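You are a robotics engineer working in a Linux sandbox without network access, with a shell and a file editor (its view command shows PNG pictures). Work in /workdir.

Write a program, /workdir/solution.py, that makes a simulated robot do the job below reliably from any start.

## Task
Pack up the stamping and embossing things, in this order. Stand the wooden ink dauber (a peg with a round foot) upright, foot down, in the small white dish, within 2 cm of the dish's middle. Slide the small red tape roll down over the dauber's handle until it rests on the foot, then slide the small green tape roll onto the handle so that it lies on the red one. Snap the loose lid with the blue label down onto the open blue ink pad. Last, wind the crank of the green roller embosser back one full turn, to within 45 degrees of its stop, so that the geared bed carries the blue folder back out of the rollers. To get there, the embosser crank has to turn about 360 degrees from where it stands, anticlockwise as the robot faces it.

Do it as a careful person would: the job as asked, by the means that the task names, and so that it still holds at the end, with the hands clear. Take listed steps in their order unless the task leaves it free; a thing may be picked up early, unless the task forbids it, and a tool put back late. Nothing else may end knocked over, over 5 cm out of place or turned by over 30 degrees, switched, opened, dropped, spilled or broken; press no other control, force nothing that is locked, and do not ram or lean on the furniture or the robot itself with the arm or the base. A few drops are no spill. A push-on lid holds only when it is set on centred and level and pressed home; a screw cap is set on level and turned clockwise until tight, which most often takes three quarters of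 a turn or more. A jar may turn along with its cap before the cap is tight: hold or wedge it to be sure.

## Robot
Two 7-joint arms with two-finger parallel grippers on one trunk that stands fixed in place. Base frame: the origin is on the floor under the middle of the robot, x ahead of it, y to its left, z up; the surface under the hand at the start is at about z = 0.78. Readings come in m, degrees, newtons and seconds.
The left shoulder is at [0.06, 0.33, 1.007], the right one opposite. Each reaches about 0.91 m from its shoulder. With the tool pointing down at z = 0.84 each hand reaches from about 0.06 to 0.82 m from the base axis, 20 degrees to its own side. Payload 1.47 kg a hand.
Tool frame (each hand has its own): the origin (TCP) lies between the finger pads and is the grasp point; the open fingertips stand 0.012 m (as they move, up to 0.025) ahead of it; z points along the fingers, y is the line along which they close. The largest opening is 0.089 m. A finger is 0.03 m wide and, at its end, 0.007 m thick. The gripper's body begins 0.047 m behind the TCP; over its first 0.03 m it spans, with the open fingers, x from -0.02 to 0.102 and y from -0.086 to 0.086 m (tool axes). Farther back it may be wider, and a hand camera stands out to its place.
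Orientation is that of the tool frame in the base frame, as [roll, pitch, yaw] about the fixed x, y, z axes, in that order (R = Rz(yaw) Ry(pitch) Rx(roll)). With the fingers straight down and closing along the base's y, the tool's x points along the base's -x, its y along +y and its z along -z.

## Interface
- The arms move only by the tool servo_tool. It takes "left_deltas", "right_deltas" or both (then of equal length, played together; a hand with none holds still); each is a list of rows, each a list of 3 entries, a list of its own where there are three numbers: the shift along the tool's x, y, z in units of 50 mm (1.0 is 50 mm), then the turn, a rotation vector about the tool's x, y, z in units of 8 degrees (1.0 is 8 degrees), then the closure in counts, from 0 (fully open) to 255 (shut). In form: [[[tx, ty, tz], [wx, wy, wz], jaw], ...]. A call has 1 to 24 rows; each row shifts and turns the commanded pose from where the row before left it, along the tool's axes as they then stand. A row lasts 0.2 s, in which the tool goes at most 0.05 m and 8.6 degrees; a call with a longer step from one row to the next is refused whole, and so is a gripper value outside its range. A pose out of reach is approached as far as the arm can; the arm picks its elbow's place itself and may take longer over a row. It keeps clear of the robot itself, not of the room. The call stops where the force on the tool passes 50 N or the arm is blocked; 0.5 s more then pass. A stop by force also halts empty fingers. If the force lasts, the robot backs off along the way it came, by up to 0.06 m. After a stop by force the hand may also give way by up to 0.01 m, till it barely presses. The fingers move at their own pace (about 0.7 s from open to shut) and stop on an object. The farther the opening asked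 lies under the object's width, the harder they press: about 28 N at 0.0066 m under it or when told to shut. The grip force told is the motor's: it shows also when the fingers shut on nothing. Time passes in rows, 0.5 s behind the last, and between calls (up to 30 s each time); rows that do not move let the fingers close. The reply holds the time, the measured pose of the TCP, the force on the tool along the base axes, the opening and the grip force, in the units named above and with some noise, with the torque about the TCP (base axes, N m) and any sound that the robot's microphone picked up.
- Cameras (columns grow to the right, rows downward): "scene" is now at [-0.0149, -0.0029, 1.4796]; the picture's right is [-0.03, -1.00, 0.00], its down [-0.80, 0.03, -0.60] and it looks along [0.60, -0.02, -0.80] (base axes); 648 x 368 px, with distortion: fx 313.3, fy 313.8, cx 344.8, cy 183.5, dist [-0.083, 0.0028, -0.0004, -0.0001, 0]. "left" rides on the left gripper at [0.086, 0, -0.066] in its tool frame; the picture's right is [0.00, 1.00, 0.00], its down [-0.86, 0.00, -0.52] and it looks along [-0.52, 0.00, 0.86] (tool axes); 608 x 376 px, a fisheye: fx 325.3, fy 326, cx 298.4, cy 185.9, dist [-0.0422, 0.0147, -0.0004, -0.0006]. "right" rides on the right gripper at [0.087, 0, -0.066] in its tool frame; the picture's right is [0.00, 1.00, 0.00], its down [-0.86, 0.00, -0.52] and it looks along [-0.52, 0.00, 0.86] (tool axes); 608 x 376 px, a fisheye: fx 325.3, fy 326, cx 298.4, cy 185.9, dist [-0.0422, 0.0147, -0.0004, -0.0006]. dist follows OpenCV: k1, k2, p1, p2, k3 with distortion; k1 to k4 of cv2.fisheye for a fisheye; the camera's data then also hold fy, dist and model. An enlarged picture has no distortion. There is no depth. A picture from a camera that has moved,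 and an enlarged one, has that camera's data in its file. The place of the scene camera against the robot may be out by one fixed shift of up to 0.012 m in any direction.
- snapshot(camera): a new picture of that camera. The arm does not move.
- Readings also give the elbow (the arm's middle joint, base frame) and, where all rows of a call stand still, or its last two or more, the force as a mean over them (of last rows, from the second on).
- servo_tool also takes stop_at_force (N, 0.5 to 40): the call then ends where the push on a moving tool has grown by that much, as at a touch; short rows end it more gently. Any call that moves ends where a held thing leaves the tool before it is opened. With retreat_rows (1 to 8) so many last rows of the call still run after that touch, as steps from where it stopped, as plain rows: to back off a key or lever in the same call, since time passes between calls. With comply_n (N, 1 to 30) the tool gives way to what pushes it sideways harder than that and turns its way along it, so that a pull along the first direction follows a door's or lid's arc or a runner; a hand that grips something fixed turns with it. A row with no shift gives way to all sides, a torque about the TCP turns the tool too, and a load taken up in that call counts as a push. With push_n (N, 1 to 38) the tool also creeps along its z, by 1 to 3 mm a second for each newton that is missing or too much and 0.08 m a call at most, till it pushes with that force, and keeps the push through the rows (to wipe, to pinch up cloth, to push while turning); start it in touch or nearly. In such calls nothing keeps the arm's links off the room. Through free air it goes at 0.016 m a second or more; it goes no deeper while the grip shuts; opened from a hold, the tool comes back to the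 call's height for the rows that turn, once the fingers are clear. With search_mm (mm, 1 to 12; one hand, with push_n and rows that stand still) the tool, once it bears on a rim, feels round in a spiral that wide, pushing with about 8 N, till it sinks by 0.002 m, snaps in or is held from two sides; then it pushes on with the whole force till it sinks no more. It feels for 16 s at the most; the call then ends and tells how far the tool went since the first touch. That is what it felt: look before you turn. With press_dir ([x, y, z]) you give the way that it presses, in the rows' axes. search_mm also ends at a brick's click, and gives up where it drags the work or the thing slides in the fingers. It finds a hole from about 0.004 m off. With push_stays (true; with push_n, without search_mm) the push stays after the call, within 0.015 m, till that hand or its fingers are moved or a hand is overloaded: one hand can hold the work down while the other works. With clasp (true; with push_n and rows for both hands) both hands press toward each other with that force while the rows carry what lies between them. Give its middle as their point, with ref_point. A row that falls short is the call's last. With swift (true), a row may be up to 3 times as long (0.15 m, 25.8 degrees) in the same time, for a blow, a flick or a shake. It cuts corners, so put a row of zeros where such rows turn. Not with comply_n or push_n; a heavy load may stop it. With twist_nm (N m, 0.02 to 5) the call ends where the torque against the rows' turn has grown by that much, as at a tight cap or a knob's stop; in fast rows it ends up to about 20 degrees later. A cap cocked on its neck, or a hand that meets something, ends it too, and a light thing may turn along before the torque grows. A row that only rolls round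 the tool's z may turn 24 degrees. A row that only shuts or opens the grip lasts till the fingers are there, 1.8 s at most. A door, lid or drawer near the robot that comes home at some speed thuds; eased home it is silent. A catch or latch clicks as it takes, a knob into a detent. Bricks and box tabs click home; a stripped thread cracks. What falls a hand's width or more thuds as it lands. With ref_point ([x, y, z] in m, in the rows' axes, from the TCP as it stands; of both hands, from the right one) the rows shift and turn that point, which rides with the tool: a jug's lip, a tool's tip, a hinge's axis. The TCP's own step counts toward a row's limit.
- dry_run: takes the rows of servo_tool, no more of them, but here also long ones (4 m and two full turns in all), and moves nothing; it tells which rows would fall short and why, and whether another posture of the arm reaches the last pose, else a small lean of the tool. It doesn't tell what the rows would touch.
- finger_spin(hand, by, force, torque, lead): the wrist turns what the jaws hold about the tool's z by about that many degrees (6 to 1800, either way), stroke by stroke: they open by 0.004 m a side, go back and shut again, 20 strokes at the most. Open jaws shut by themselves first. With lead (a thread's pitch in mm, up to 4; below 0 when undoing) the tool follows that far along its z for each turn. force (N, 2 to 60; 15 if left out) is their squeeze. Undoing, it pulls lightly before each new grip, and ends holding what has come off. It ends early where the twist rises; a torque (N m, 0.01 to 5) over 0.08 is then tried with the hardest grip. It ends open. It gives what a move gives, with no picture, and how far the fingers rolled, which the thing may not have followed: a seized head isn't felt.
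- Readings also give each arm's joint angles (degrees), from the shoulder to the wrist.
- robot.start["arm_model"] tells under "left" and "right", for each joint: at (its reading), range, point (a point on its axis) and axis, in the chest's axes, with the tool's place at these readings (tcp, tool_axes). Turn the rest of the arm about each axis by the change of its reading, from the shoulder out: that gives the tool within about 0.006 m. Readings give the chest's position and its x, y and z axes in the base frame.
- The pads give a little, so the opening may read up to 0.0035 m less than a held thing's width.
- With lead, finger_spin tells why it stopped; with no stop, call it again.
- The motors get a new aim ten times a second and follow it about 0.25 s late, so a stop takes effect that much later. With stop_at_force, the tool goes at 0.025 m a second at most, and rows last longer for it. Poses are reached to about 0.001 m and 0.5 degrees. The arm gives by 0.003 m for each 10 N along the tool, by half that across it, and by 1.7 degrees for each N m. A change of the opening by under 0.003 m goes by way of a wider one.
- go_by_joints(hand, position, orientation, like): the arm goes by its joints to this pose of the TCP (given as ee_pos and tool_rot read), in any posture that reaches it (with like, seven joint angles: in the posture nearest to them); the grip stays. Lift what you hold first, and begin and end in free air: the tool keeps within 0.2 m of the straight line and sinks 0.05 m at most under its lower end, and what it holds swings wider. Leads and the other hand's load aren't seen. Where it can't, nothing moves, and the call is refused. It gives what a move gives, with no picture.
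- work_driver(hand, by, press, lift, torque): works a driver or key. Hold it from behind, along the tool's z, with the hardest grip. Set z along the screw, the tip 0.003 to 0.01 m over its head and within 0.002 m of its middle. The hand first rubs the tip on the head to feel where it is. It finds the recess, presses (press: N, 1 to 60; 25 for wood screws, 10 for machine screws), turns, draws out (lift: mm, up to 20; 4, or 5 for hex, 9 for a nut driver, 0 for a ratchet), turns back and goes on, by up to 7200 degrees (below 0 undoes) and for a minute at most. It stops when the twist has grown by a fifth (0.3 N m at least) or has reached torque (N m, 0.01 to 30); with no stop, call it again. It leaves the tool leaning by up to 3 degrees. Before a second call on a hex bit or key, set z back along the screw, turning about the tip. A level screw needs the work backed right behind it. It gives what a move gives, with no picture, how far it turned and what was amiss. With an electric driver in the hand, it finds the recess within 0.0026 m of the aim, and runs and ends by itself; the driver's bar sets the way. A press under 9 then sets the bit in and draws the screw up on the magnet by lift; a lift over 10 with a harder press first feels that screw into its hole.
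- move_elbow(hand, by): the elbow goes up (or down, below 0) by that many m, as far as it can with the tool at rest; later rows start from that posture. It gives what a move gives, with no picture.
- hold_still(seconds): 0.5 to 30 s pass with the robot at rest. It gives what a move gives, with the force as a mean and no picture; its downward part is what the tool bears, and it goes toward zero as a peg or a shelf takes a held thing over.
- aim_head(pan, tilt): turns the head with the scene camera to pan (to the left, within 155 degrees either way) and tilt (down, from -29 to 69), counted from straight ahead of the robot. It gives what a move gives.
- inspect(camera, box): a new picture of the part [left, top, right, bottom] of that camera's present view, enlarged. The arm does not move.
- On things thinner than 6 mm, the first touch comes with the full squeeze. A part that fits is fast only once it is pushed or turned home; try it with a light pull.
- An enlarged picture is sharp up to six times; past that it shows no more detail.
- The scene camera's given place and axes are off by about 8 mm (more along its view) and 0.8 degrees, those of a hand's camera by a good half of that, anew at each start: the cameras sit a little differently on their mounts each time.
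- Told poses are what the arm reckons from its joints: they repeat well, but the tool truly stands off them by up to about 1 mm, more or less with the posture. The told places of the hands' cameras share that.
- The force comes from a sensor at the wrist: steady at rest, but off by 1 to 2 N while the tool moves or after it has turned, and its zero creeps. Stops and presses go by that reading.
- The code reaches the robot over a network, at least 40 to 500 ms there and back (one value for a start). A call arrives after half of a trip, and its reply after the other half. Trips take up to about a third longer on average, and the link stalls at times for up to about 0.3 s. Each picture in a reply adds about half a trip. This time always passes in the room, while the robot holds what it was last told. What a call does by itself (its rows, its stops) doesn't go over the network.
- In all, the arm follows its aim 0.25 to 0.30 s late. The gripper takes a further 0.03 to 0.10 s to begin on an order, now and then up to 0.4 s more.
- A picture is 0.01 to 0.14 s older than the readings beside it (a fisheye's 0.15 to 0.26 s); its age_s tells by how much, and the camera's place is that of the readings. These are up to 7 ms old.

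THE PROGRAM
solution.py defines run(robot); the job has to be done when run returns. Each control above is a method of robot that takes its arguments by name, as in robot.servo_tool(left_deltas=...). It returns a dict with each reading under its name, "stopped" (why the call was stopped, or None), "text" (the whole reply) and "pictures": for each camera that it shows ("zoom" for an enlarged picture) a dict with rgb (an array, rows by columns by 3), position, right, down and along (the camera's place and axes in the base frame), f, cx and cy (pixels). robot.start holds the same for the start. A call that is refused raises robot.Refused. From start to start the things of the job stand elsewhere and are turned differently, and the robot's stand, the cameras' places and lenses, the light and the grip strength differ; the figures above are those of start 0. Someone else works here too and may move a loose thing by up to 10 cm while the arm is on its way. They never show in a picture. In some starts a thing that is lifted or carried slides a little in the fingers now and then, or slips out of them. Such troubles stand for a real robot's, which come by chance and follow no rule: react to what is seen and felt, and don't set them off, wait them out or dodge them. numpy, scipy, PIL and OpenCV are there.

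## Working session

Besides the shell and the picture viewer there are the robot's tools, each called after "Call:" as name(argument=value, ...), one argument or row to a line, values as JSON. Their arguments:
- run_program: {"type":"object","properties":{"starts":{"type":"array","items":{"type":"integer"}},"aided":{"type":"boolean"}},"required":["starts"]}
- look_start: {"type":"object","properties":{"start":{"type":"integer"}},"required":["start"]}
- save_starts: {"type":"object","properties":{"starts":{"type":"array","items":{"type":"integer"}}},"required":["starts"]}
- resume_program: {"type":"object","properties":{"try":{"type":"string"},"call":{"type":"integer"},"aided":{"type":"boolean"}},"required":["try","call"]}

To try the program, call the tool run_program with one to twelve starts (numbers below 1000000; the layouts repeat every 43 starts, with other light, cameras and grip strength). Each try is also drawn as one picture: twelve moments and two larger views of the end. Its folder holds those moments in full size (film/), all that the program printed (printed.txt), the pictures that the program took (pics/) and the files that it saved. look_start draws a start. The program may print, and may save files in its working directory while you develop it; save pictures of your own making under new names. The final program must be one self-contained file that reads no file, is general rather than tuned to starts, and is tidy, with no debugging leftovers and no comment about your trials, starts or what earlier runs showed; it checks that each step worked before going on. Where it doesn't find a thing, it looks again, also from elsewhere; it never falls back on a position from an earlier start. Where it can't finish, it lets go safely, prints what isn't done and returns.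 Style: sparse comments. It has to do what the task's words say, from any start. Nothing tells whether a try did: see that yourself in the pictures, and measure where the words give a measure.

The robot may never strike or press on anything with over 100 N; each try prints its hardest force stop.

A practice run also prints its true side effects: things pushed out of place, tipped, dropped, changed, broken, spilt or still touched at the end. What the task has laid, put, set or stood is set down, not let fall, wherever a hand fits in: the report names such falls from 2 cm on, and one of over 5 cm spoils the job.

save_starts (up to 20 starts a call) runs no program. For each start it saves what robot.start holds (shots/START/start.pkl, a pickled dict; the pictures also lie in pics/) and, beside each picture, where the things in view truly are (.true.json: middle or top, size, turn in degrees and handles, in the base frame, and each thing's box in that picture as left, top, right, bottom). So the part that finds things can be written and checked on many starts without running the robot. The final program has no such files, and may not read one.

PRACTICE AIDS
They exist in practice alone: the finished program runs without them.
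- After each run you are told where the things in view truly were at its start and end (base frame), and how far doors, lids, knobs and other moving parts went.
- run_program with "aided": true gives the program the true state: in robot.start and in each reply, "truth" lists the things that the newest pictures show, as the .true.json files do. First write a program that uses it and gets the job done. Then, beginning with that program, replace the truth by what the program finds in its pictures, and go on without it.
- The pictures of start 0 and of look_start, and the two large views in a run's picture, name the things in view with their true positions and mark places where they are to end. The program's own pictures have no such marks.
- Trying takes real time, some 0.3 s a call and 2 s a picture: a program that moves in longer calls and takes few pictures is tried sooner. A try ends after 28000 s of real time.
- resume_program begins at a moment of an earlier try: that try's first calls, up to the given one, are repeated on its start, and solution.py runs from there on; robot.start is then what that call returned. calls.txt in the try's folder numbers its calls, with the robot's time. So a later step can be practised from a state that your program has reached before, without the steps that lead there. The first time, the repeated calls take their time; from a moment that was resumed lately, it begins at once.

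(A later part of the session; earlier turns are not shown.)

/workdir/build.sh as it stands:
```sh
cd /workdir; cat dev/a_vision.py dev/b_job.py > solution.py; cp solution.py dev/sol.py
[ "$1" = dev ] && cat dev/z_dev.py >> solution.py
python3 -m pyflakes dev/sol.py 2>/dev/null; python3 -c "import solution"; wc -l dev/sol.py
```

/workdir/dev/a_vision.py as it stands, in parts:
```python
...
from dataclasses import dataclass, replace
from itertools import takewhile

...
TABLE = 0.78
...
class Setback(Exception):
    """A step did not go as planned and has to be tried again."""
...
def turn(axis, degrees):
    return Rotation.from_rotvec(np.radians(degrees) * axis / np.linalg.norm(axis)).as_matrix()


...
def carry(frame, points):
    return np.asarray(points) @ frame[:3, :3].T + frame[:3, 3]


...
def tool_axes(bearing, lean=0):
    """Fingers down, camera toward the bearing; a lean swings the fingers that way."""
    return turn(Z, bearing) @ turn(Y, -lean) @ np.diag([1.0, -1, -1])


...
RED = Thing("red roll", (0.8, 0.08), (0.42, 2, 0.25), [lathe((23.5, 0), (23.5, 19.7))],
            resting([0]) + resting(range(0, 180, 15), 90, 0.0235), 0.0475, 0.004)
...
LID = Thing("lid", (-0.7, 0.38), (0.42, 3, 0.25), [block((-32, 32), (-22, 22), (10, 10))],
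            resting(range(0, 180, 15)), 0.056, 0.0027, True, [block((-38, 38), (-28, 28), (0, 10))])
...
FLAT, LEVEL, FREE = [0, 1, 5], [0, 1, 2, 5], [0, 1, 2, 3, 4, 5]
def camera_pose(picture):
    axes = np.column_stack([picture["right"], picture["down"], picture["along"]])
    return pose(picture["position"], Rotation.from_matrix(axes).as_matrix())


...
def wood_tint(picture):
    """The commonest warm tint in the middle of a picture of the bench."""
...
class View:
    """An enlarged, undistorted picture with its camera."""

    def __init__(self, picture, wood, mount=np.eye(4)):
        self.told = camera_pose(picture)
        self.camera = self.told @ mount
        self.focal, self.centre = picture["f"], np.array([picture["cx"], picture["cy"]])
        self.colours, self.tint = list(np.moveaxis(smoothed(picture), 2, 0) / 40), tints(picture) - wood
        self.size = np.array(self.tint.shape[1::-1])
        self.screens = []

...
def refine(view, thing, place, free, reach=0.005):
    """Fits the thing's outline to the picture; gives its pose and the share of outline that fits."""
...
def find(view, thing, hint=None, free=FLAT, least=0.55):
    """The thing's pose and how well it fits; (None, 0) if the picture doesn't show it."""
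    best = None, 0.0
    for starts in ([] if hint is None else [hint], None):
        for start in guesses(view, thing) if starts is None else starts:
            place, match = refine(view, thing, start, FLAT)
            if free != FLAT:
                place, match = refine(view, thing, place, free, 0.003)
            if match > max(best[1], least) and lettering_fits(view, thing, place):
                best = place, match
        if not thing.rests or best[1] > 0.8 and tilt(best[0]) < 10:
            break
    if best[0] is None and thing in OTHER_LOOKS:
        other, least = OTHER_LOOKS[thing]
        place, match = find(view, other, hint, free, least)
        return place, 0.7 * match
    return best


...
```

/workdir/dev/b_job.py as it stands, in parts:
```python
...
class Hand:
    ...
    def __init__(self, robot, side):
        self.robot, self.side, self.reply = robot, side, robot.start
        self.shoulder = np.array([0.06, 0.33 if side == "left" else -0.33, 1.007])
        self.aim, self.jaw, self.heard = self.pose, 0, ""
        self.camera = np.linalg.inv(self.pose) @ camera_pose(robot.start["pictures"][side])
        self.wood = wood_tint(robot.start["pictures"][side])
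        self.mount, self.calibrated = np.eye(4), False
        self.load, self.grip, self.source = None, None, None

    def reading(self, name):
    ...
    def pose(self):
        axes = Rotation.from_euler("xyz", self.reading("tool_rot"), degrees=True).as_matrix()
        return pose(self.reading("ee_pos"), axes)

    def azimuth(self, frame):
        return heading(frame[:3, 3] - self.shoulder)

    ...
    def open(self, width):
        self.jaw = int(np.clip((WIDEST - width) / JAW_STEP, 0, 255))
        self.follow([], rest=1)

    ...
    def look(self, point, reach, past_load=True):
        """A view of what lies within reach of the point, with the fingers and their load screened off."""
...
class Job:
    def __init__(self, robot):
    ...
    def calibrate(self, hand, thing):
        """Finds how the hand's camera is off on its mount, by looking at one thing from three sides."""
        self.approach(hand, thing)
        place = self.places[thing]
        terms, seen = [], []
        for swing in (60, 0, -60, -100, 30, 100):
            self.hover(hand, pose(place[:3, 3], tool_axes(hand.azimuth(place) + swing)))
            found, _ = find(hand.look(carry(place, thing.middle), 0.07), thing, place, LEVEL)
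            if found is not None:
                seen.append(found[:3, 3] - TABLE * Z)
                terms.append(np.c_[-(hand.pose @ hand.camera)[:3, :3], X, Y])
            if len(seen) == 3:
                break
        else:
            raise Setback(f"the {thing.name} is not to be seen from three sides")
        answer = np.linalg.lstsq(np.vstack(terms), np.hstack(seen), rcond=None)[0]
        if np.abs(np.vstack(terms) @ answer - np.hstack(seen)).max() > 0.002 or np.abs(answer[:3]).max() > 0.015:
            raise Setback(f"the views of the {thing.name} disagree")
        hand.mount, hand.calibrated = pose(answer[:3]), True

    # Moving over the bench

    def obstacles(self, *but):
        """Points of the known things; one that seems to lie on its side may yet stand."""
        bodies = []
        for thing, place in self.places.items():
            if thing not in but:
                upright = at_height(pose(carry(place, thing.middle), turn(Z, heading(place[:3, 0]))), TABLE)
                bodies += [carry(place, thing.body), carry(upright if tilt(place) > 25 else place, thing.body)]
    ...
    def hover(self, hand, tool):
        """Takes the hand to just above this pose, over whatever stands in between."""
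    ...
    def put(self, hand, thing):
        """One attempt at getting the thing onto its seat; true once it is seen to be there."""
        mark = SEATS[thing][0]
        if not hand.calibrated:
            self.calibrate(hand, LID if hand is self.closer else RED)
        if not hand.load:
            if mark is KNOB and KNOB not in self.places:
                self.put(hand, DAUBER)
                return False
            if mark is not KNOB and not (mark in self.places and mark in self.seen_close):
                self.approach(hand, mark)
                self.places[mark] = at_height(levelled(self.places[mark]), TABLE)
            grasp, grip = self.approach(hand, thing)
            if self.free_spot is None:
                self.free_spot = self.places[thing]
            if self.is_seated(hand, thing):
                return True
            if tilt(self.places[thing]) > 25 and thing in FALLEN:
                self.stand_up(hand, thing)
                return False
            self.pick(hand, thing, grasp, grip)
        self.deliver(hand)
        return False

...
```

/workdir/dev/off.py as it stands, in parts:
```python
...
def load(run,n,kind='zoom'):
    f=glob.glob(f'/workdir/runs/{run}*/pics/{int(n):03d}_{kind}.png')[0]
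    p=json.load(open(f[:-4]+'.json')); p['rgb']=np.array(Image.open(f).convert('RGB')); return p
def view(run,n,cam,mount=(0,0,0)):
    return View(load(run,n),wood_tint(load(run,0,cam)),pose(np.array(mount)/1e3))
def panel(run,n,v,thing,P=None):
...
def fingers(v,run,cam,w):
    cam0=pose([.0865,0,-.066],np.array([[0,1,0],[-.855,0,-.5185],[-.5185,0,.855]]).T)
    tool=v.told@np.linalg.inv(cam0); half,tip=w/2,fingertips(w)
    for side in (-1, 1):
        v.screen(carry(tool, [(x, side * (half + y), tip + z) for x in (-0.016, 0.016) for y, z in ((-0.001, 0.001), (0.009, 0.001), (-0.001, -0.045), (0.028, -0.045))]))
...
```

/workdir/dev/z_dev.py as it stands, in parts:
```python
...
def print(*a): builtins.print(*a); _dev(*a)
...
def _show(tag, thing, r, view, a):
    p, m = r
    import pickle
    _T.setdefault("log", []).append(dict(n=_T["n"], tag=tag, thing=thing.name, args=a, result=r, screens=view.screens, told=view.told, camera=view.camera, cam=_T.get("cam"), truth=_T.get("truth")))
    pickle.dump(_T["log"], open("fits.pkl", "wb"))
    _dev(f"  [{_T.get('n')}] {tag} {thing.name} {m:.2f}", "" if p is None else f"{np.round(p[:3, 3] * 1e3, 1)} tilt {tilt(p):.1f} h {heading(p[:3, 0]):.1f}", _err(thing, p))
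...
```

View /workdir/pics/m.png

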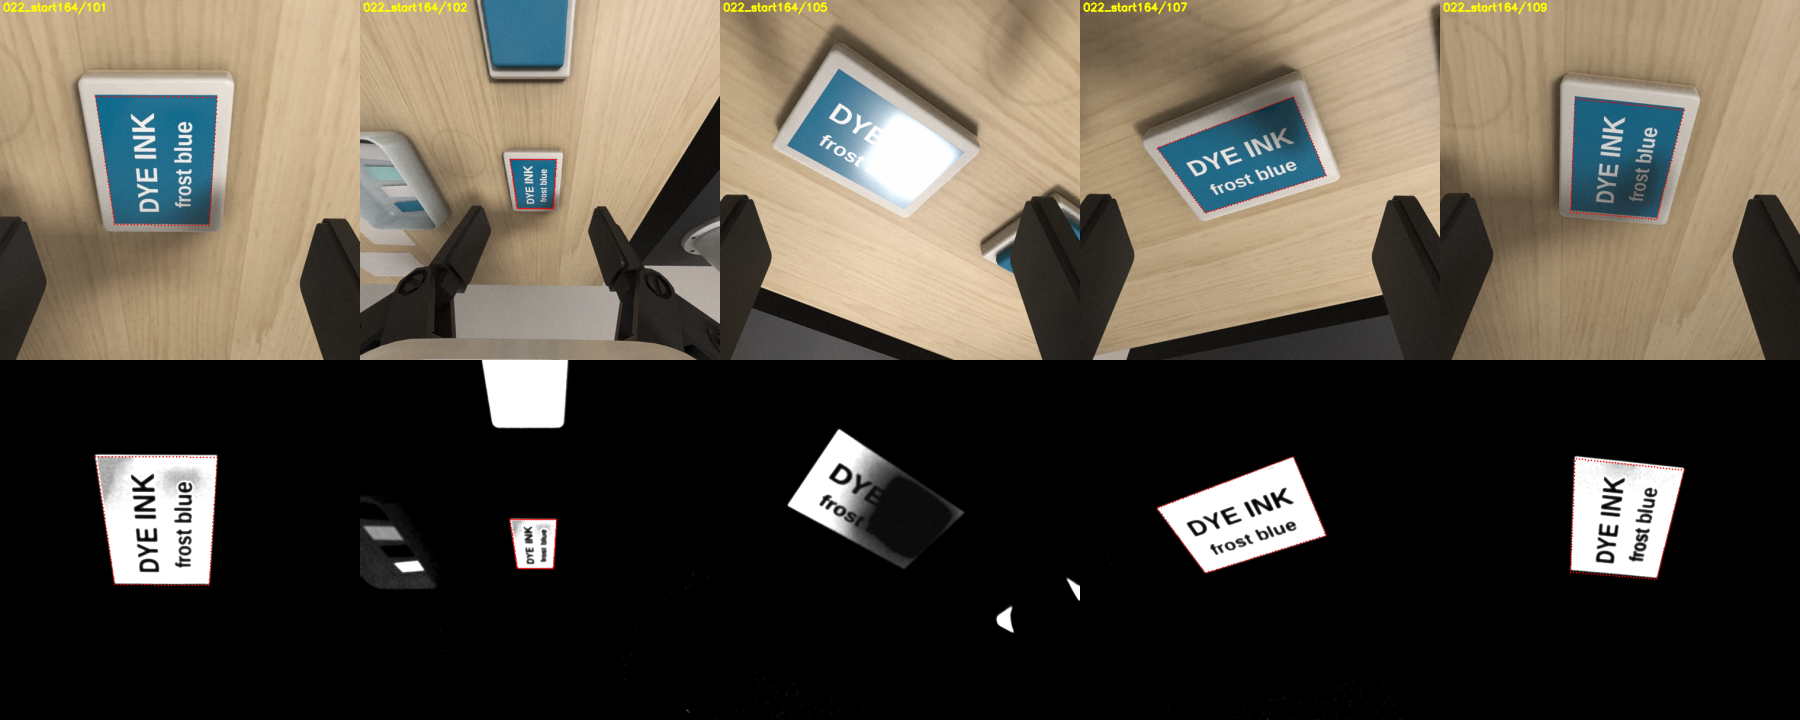

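```bash
cd /workdir; python3 - <<'E'
a=open('dev/a_vision.py').read()
a=a.replace("from itertools import takewhile","from itertools import combinations, takewhile")
a=a.replace('''    def __init__(self, picture, wood, mount=np.eye(4)):
        self.told = camera_pose(picture)
        self.camera = self.told @ mount
''','''    def __init__(self, picture, wood, mount=None):
        self.camera = camera_pose(picture) @ (np.eye(4) if mount is None else mount)
        self.slack = 0.008 if mount is None else 0.003
''')
a=a.replace("refine(view, thing, place, free, 0.003)","refine(view, thing, place, free, view.slack)")
open('dev/a_vision.py','w').write(a)
b=open('dev/b_job.py').read()
b=b.replace('''        self.mount, self.calibrated = np.eye(4), False
        self.load, self.grip, self.source = None, None, None
''','''        self.mount, self.load, self.grip, self.source = None, None, None, None
''')
b=b.replace("if not hand.calibrated:","if hand.mount is None:")
old=b[b.index("        terms, seen = [], []\n"):b.index("    # Moving over the bench")]
b=b.replace(old,'''        sightings = []
        for swing in (60, 0, -60, -100, 30, 100):
            self.hover(hand, pose(place[:3, 3], tool_axes(hand.azimuth(place) + swing)))
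            view = hand.look(carry(place, thing.middle), 0.07)
            found, _ = find(view, thing, place, LEVEL)
            if found is not None:
                sightings.append(np.c_[-view.camera[:3, :3], X, Y, found[:3, 3] - TABLE * Z])
            for three in combinations(sightings, 3):
                terms, seen = np.hsplit(np.vstack(three), [5])
                answer = np.linalg.lstsq(terms, seen, rcond=None)[0]
                if np.abs(terms @ answer - seen).max() < 0.002 and np.abs(answer[:3]).max() < 0.03:
                    hand.mount = pose(answer[:3, 0])
                    return
        raise Setback(f"the views of the {thing.name} disagree")

''')
open('dev/b_job.py','w').write(b)
z=open('dev/z_dev.py').read().replace("told=view.told, ","")
open('dev/z_dev.py','w').write(z)
o=open('dev/off.py').read().replace("    return View(load(run,n),wood_tint(load(run,0,cam)),pose(np.array(mount)/1e3))","    v=View(load(run,n),wood_tint(load(run,0,cam)),pose(np.array(mount)/1e3)); v.told=camera_pose(load(run,n)); return v")
open('dev/off.py','w').write(o)
E
grep -n "told\|calibrated" dev/a_vision.py dev/b_job.py; sh build.sh; cd dev; cat > t8.py <<'E'
from off import *
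import sys
np.set_printoptions(precision=1,suppress=True)
D={164:(.54,-.08),130:(.59,-.03),141:(.49,-.08),155:(.59,.07),169:(.59,-.08),161:(.49,-.03)}
for s in map(int,sys.argv[1:]):
    x,y=D[s]; run=f'022_start{s}'
    fs=sorted(glob.glob(f'/workdir/runs/{run}/pics/*_zoom.json')); J={int(os.path.basename(f)[:3]):json.load(open(f)) for f in fs}
    for cam,th,h,w in (('right',RED,(x-.17,y-.04),.073),('left',LID,(x-.12,y+.26),.082)):
        ns=[n for n,j in J.items() if j['position'][2]<1.2 and np.hypot(j['position'][0]-h[0],j['position'][1]-h[1])<.11 and (cam=='right' or n>85)][:4 if s!=164 else 5]
        base=None
        for extra in (0,-8,8,-16,16,-22,22):
            line=[]
            for slack in (.003,.008):
                r=[]
                for n in ns:
                    v=view(run,n,cam,(0,0,extra)); v.slack=slack; fingers(v,run,cam,w)
                    P,m=find(v,th,pose((h[0]+.004,h[1]-.004,TABLE),turn(Z,-90)),FREE if n==ns[0] else LEVEL)
                    r.append('   --     ' if P is None else f"{m:.2f}/{(P[2,3]-TABLE-extra/1e3*v.camera[2,2])*1e3:5.1f}")
                line.append(' '.join(r))
            print(s,cam,f'{extra:3d}',' | '.join(line),flush=True)
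E
time (timeout 200 python3 t8.py 164 141 > o1.txt & timeout 200 python3 t8.py 130 169 > o2.txt; wait); cat o1.txt o2.txt
```

```text
1000 dev/sol.py
164 right   0 0.99/ -4.5 1.00/ -4.5 0.99/ -4.6 1.00/ -4.7 0.99/ -4.6 | 0.99/ -4.5 1.00/ -4.5 0.99/ -4.6 1.00/ -4.7 0.99/ -4.6
164 right  -8 0.99/ -4.5 1.00/ -4.5 0.99/ -4.6 1.00/ -4.7 0.99/ -4.6 | 0.99/ -4.5 1.00/ -4.5 0.99/ -4.6 1.00/ -4.7 0.99/ -4.6
164 right   8 0.99/ -4.5 1.00/ -4.5 0.99/ -4.6 1.00/ -4.7 0.99/ -4.6 | 0.99/ -4.5 1.00/ -4.5 0.99/ -4.6 1.00/ -4.7 0.99/ -4.6
164 right -16 0.99/ -4.6 1.00/ -4.5 0.99/ -4.6 1.00/ -4.7 0.99/ -4.6 | 0.99/ -4.6 1.00/ -4.5 0.99/ -4.6 1.00/ -4.7 0.99/ -4.6
164 right  16 0.99/ -4.5 1.00/ -4.5 0.99/ -4.6 1.00/ -4.7 0.98/ -4.6 | 0.99/ -4.5 1.00/ -4.5 0.99/ -4.6 1.00/ -4.7 0.98/ -4.6
164 right -22 0.99/ -4.5 1.00/ -4.5 0.99/ -4.6 1.00/ -4.7 0.99/ -4.6 | 0.99/ -4.6 1.00/ -4.5 0.99/ -4.6 1.00/ -4.7 0.99/ -4.6
164 right  22 0.99/ -4.5 1.00/ -4.5 0.99/ -4.6 1.00/ -4.7 0.98/ -4.6 | 0.99/ -4.5 1.00/ -4.5 0.99/ -4.6 1.00/ -4.7 0.98/ -4.6
164 left   0 0.68/ 13.7 0.65/ 12.9    --      0.99/ 13.6    --      | 1.00/ 13.7 0.99/ 13.0    --      0.99/ 13.6 0.99/ 13.7
164 left  -8    --         --         --         --         --      | 1.00/ 13.7 0.99/ 13.0    --      0.99/ 13.6 0.99/ 13.7
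164 left   8 1.00/ 13.7 0.99/ 13.0    --      0.99/ 13.6 0.99/ 13.7 | 1.00/ 13.7 0.99/ 13.0    --      0.99/ 13.6 0.99/ 13.7
164 left -16    --         --         --         --         --      | 1.00/ 13.7 0.99/ 13.0 0.67/-36.6 0.99/ 13.6 0.99/ 13.7
164 left  16 0.99/ 13.7 0.99/ 13.0    --      0.99/ 13.6 0.99/ 13.7 | 0.99/ 13.7 0.99/ 13.0    --      0.99/ 13.6 0.99/ 13.7
164 left -22    --         --         --         --         --      | 0.69/-32.4 0.70/-36.8 0.67/-36.6 0.99/ 13.6 0.69/-35.4
164 left  22 0.99/ 13.7 0.99/ 13.0 0.57/ 11.4 0.99/ 13.6 0.99/ 13.7 | 0.99/ 13.7 0.99/ 13.0 0.57/ 11.4 0.99/ 13.6 0.99/ 13.7
141 right   0 1.00/  6.9 1.00/  6.9 1.00/  7.1 1.00/  7.3 | 1.00/  6.9 1.00/  6.9 1.00/  7.1 1.00/  7.3
141 right  -8 1.00/  6.8 1.00/  6.9 1.00/  7.1 1.00/  7.3 | 1.00/  6.9 1.00/  6.9 1.00/  7.1 1.00/  7.3
141 right   8 1.00/  6.9 1.00/  7.0 1.00/  7.1 1.00/  7.3 | 1.00/  6.9 1.00/  6.9 1.00/  7.1 1.00/  7.3
141 right -16 1.00/  6.9 1.00/  6.9 1.00/  7.1 1.00/  7.3 | 1.00/  6.9 1.00/  6.9 1.00/  7.1 1.00/  7.3
141 right  16 1.00/  6.9 1.00/  7.0 1.00/  7.1 1.00/  7.3 | 1.00/  6.9 1.00/  7.0 1.00/  7.1 1.00/  7.3
141 right -22 1.00/  6.9 1.00/  6.9 1.00/  7.1 1.00/  7.3 | 1.00/  6.9 1.00/  7.0 1.00/  7.1 1.00/  7.3
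141 right  22 1.00/  6.9 1.00/  7.0 1.00/  7.1 1.00/  7.3 | 1.00/  6.9 1.00/  7.0 1.00/  7.1 1.00/  7.3
141 left   0 1.00/  0.5 0.70/ -1.0 0.99/  0.9 0.99/  0.7 | 1.00/  0.5 0.70/ -1.0 0.99/  0.9 0.99/  0.7
141 left  -8 1.00/  0.5 0.70/ -1.0 0.99/  0.8 0.99/  0.7 | 1.00/  0.5 0.70/ -1.0 0.99/  0.8 0.99/  0.7
141 left   8 1.00/  0.5 0.70/ -1.0 0.99/  0.9 0.99/  0.7 | 1.00/  0.5 0.70/ -1.0 0.99/  0.9 0.99/  0.7
141 left -16    --      0.70/ -1.0 0.99/  0.9 0.68/  0.7 | 1.00/  0.5 0.61/-53.7 0.99/  0.9 0.99/  0.7
141 left  16    --         --      0.99/  0.9    --      | 1.00/  0.5 0.70/ -1.0 0.99/  0.9 0.99/  0.7
141 left -22    --         --         --         --      | 1.00/  0.5 0.70/ -1.0 0.99/  0.9 0.99/  0.7
141 left  22 1.00/  0.5    --         --      0.99/  0.7 | 1.00/  0.5 0.70/ -1.0 0.99/  0.8 0.99/  0.7
130 right   0 0.99/ 10.2 1.00/ 10.3 0.99/ 10.1 0.99/ 10.3 | 0.98/ 10.2 1.00/ 10.3 0.99/ 10.1 0.99/ 10.3
130 right  -8 0.99/ 10.2 1.00/ 10.3 0.99/ 10.1 0.99/ 10.3 | 0.99/ 10.2 1.00/ 10.3 0.99/ 10.1 0.99/ 10.3
130 right   8 0.98/ 10.2 1.00/ 10.3 0.99/ 10.1 0.99/ 10.3 | 0.98/ 10.2 1.00/ 10.3 0.99/ 10.1 0.99/ 10.3
130 right -16 0.99/ 10.2 1.00/ 10.3 0.99/ 10.1 0.99/ 10.3 | 0.98/ 10.2 1.00/ 10.3 0.99/ 10.1 0.99/ 10.3
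130 right  16 0.99/ 10.2 1.00/ 10.3 0.99/ 10.1 0.99/ 10.3 | 0.98/ 10.2 1.00/ 10.3 0.99/ 10.1 0.99/ 10.3
130 right -22 0.98/ 10.2 1.00/ 10.3 0.99/ 10.1 0.99/ 10.3 | 0.99/ 10.2 1.00/ 10.3 0.99/ 10.1 0.99/ 10.3
130 right  22 0.98/ 10.2 1.00/ 10.3 0.98/ 10.1 0.99/ 10.3 | 0.98/ 10.3 1.00/ 10.3 0.98/ 10.1 0.99/ 10.3
130 left   0 0.99/ 10.4 0.79/ 10.8 0.99/ 10.7 0.99/ 10.4 | 0.99/ 10.4 0.79/ 10.8 0.99/ 10.7 0.99/ 10.4
130 left  -8    --         --         --         --      | 0.99/ 10.4 0.79/ 10.8 0.99/ 10.7 0.99/ 10.4
130 left   8 0.99/ 10.4 0.79/ 10.8 0.99/ 10.7 0.99/ 10.4 | 0.99/ 10.4 0.79/ 10.8 0.99/ 10.7 0.99/ 10.4
130 left -16    --         --         --         --      | 0.99/ 10.4 0.79/ 10.8 0.99/ 10.7 0.99/ 10.4
130 left  16 0.99/ 10.4 0.79/ 10.8 0.99/ 10.7 0.99/ 10.4 | 0.99/ 10.4 0.79/ 10.8 0.99/ 10.7 0.99/ 10.4
130 left -22    --         --         --         --      | 0.69/-37.2 0.70/  9.3 0.99/ 10.7 0.69/-39.7
130 left  22 0.99/ 10.4 0.79/ 10.8 0.99/ 10.7 0.99/ 10.4 | 0.99/ 10.4 0.79/ 10.8 0.99/ 10.7 0.99/ 10.4
169 right   0 0.97/ -0.7 1.00/ -0.8 0.99/ -0.9 0.99/ -1.0 | 0.98/ -0.7 1.00/ -0.8 0.99/ -0.9 0.99/ -1.0
169 right  -8 0.97/ -0.8 1.00/ -0.9 0.99/ -0.9 0.99/ -1.0 | 0.97/ -0.8 1.00/ -0.9 0.99/ -1.0 0.99/ -1.0
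169 right   8 0.96/ -0.8 1.00/ -0.8 0.99/ -0.9 0.99/ -1.0 | 0.96/ -0.8 1.00/ -0.8 0.99/ -0.9 0.99/ -1.0
169 right -16 0.99/ -0.8 1.00/ -0.9 0.99/ -0.9 0.99/ -1.0 | 0.98/ -0.7 1.00/ -0.9 0.99/ -0.9 0.99/ -1.0
169 right  16 0.96/ -0.7 1.00/ -0.8 0.99/ -0.9 0.99/ -1.0 | 0.97/ -0.7 1.00/ -0.8 0.99/ -0.9 0.99/ -1.0
169 right -22 0.98/ -0.7 1.00/ -0.9 0.99/ -0.9 0.99/ -1.0 | 0.98/ -0.7 1.00/ -0.9 0.99/ -0.9 0.99/ -1.0
169 right  22 0.97/ -0.7 1.00/ -0.8 0.99/ -0.9 0.99/ -1.0 | 0.96/ -0.7 1.00/ -0.8 0.99/ -0.9 0.98/ -0.9
169 left   0 0.99/ -1.3 0.99/ -1.1 0.61/ -0.4 1.00/ -1.2 | 0.99/ -1.3 0.99/ -1.1 0.61/ -0.4 1.00/ -1.2
169 left  -8 0.99/ -1.3 0.99/ -1.1 0.63/ -0.4 1.00/ -1.2 | 0.99/ -1.3 0.99/ -1.1 0.63/ -0.4 1.00/ -1.2
169 left   8 0.99/ -1.3 0.99/ -1.1 0.61/ -0.4 1.00/ -1.2 | 0.99/ -1.3 0.99/ -1.1 0.61/ -0.4 1.00/ -1.2
169 left -16 0.99/ -1.3 0.99/ -1.1 0.63/ -0.4 1.00/ -1.2 | 0.99/ -1.3 0.99/ -1.1 0.63/ -0.4 1.00/ -1.2
169 left  16    --         --         --      1.00/ -1.2 | 0.99/ -1.3 0.99/ -1.1 0.61/ -0.4 1.00/ -1.2
169 left -22    --         --      0.70/ -2.8    --      | 0.99/ -1.3 0.99/ -1.1 0.63/ -0.4 1.00/ -1.2
169 left  22 0.99/ -1.3 0.99/ -1.1    --      1.00/ -1.2 | 0.99/ -1.3 0.99/ -1.1 0.59/ -0.4 1.00/ -1.2
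real	1m27.680s
user	2m24.167s
sys	0m6.007s
```

```bash
cd /workdir; sh build.sh; cp solution.py dev/v023.py; grep -nE "^\s*while |dev|truth" solution.py
```

```text
1000 dev/sol.py
```

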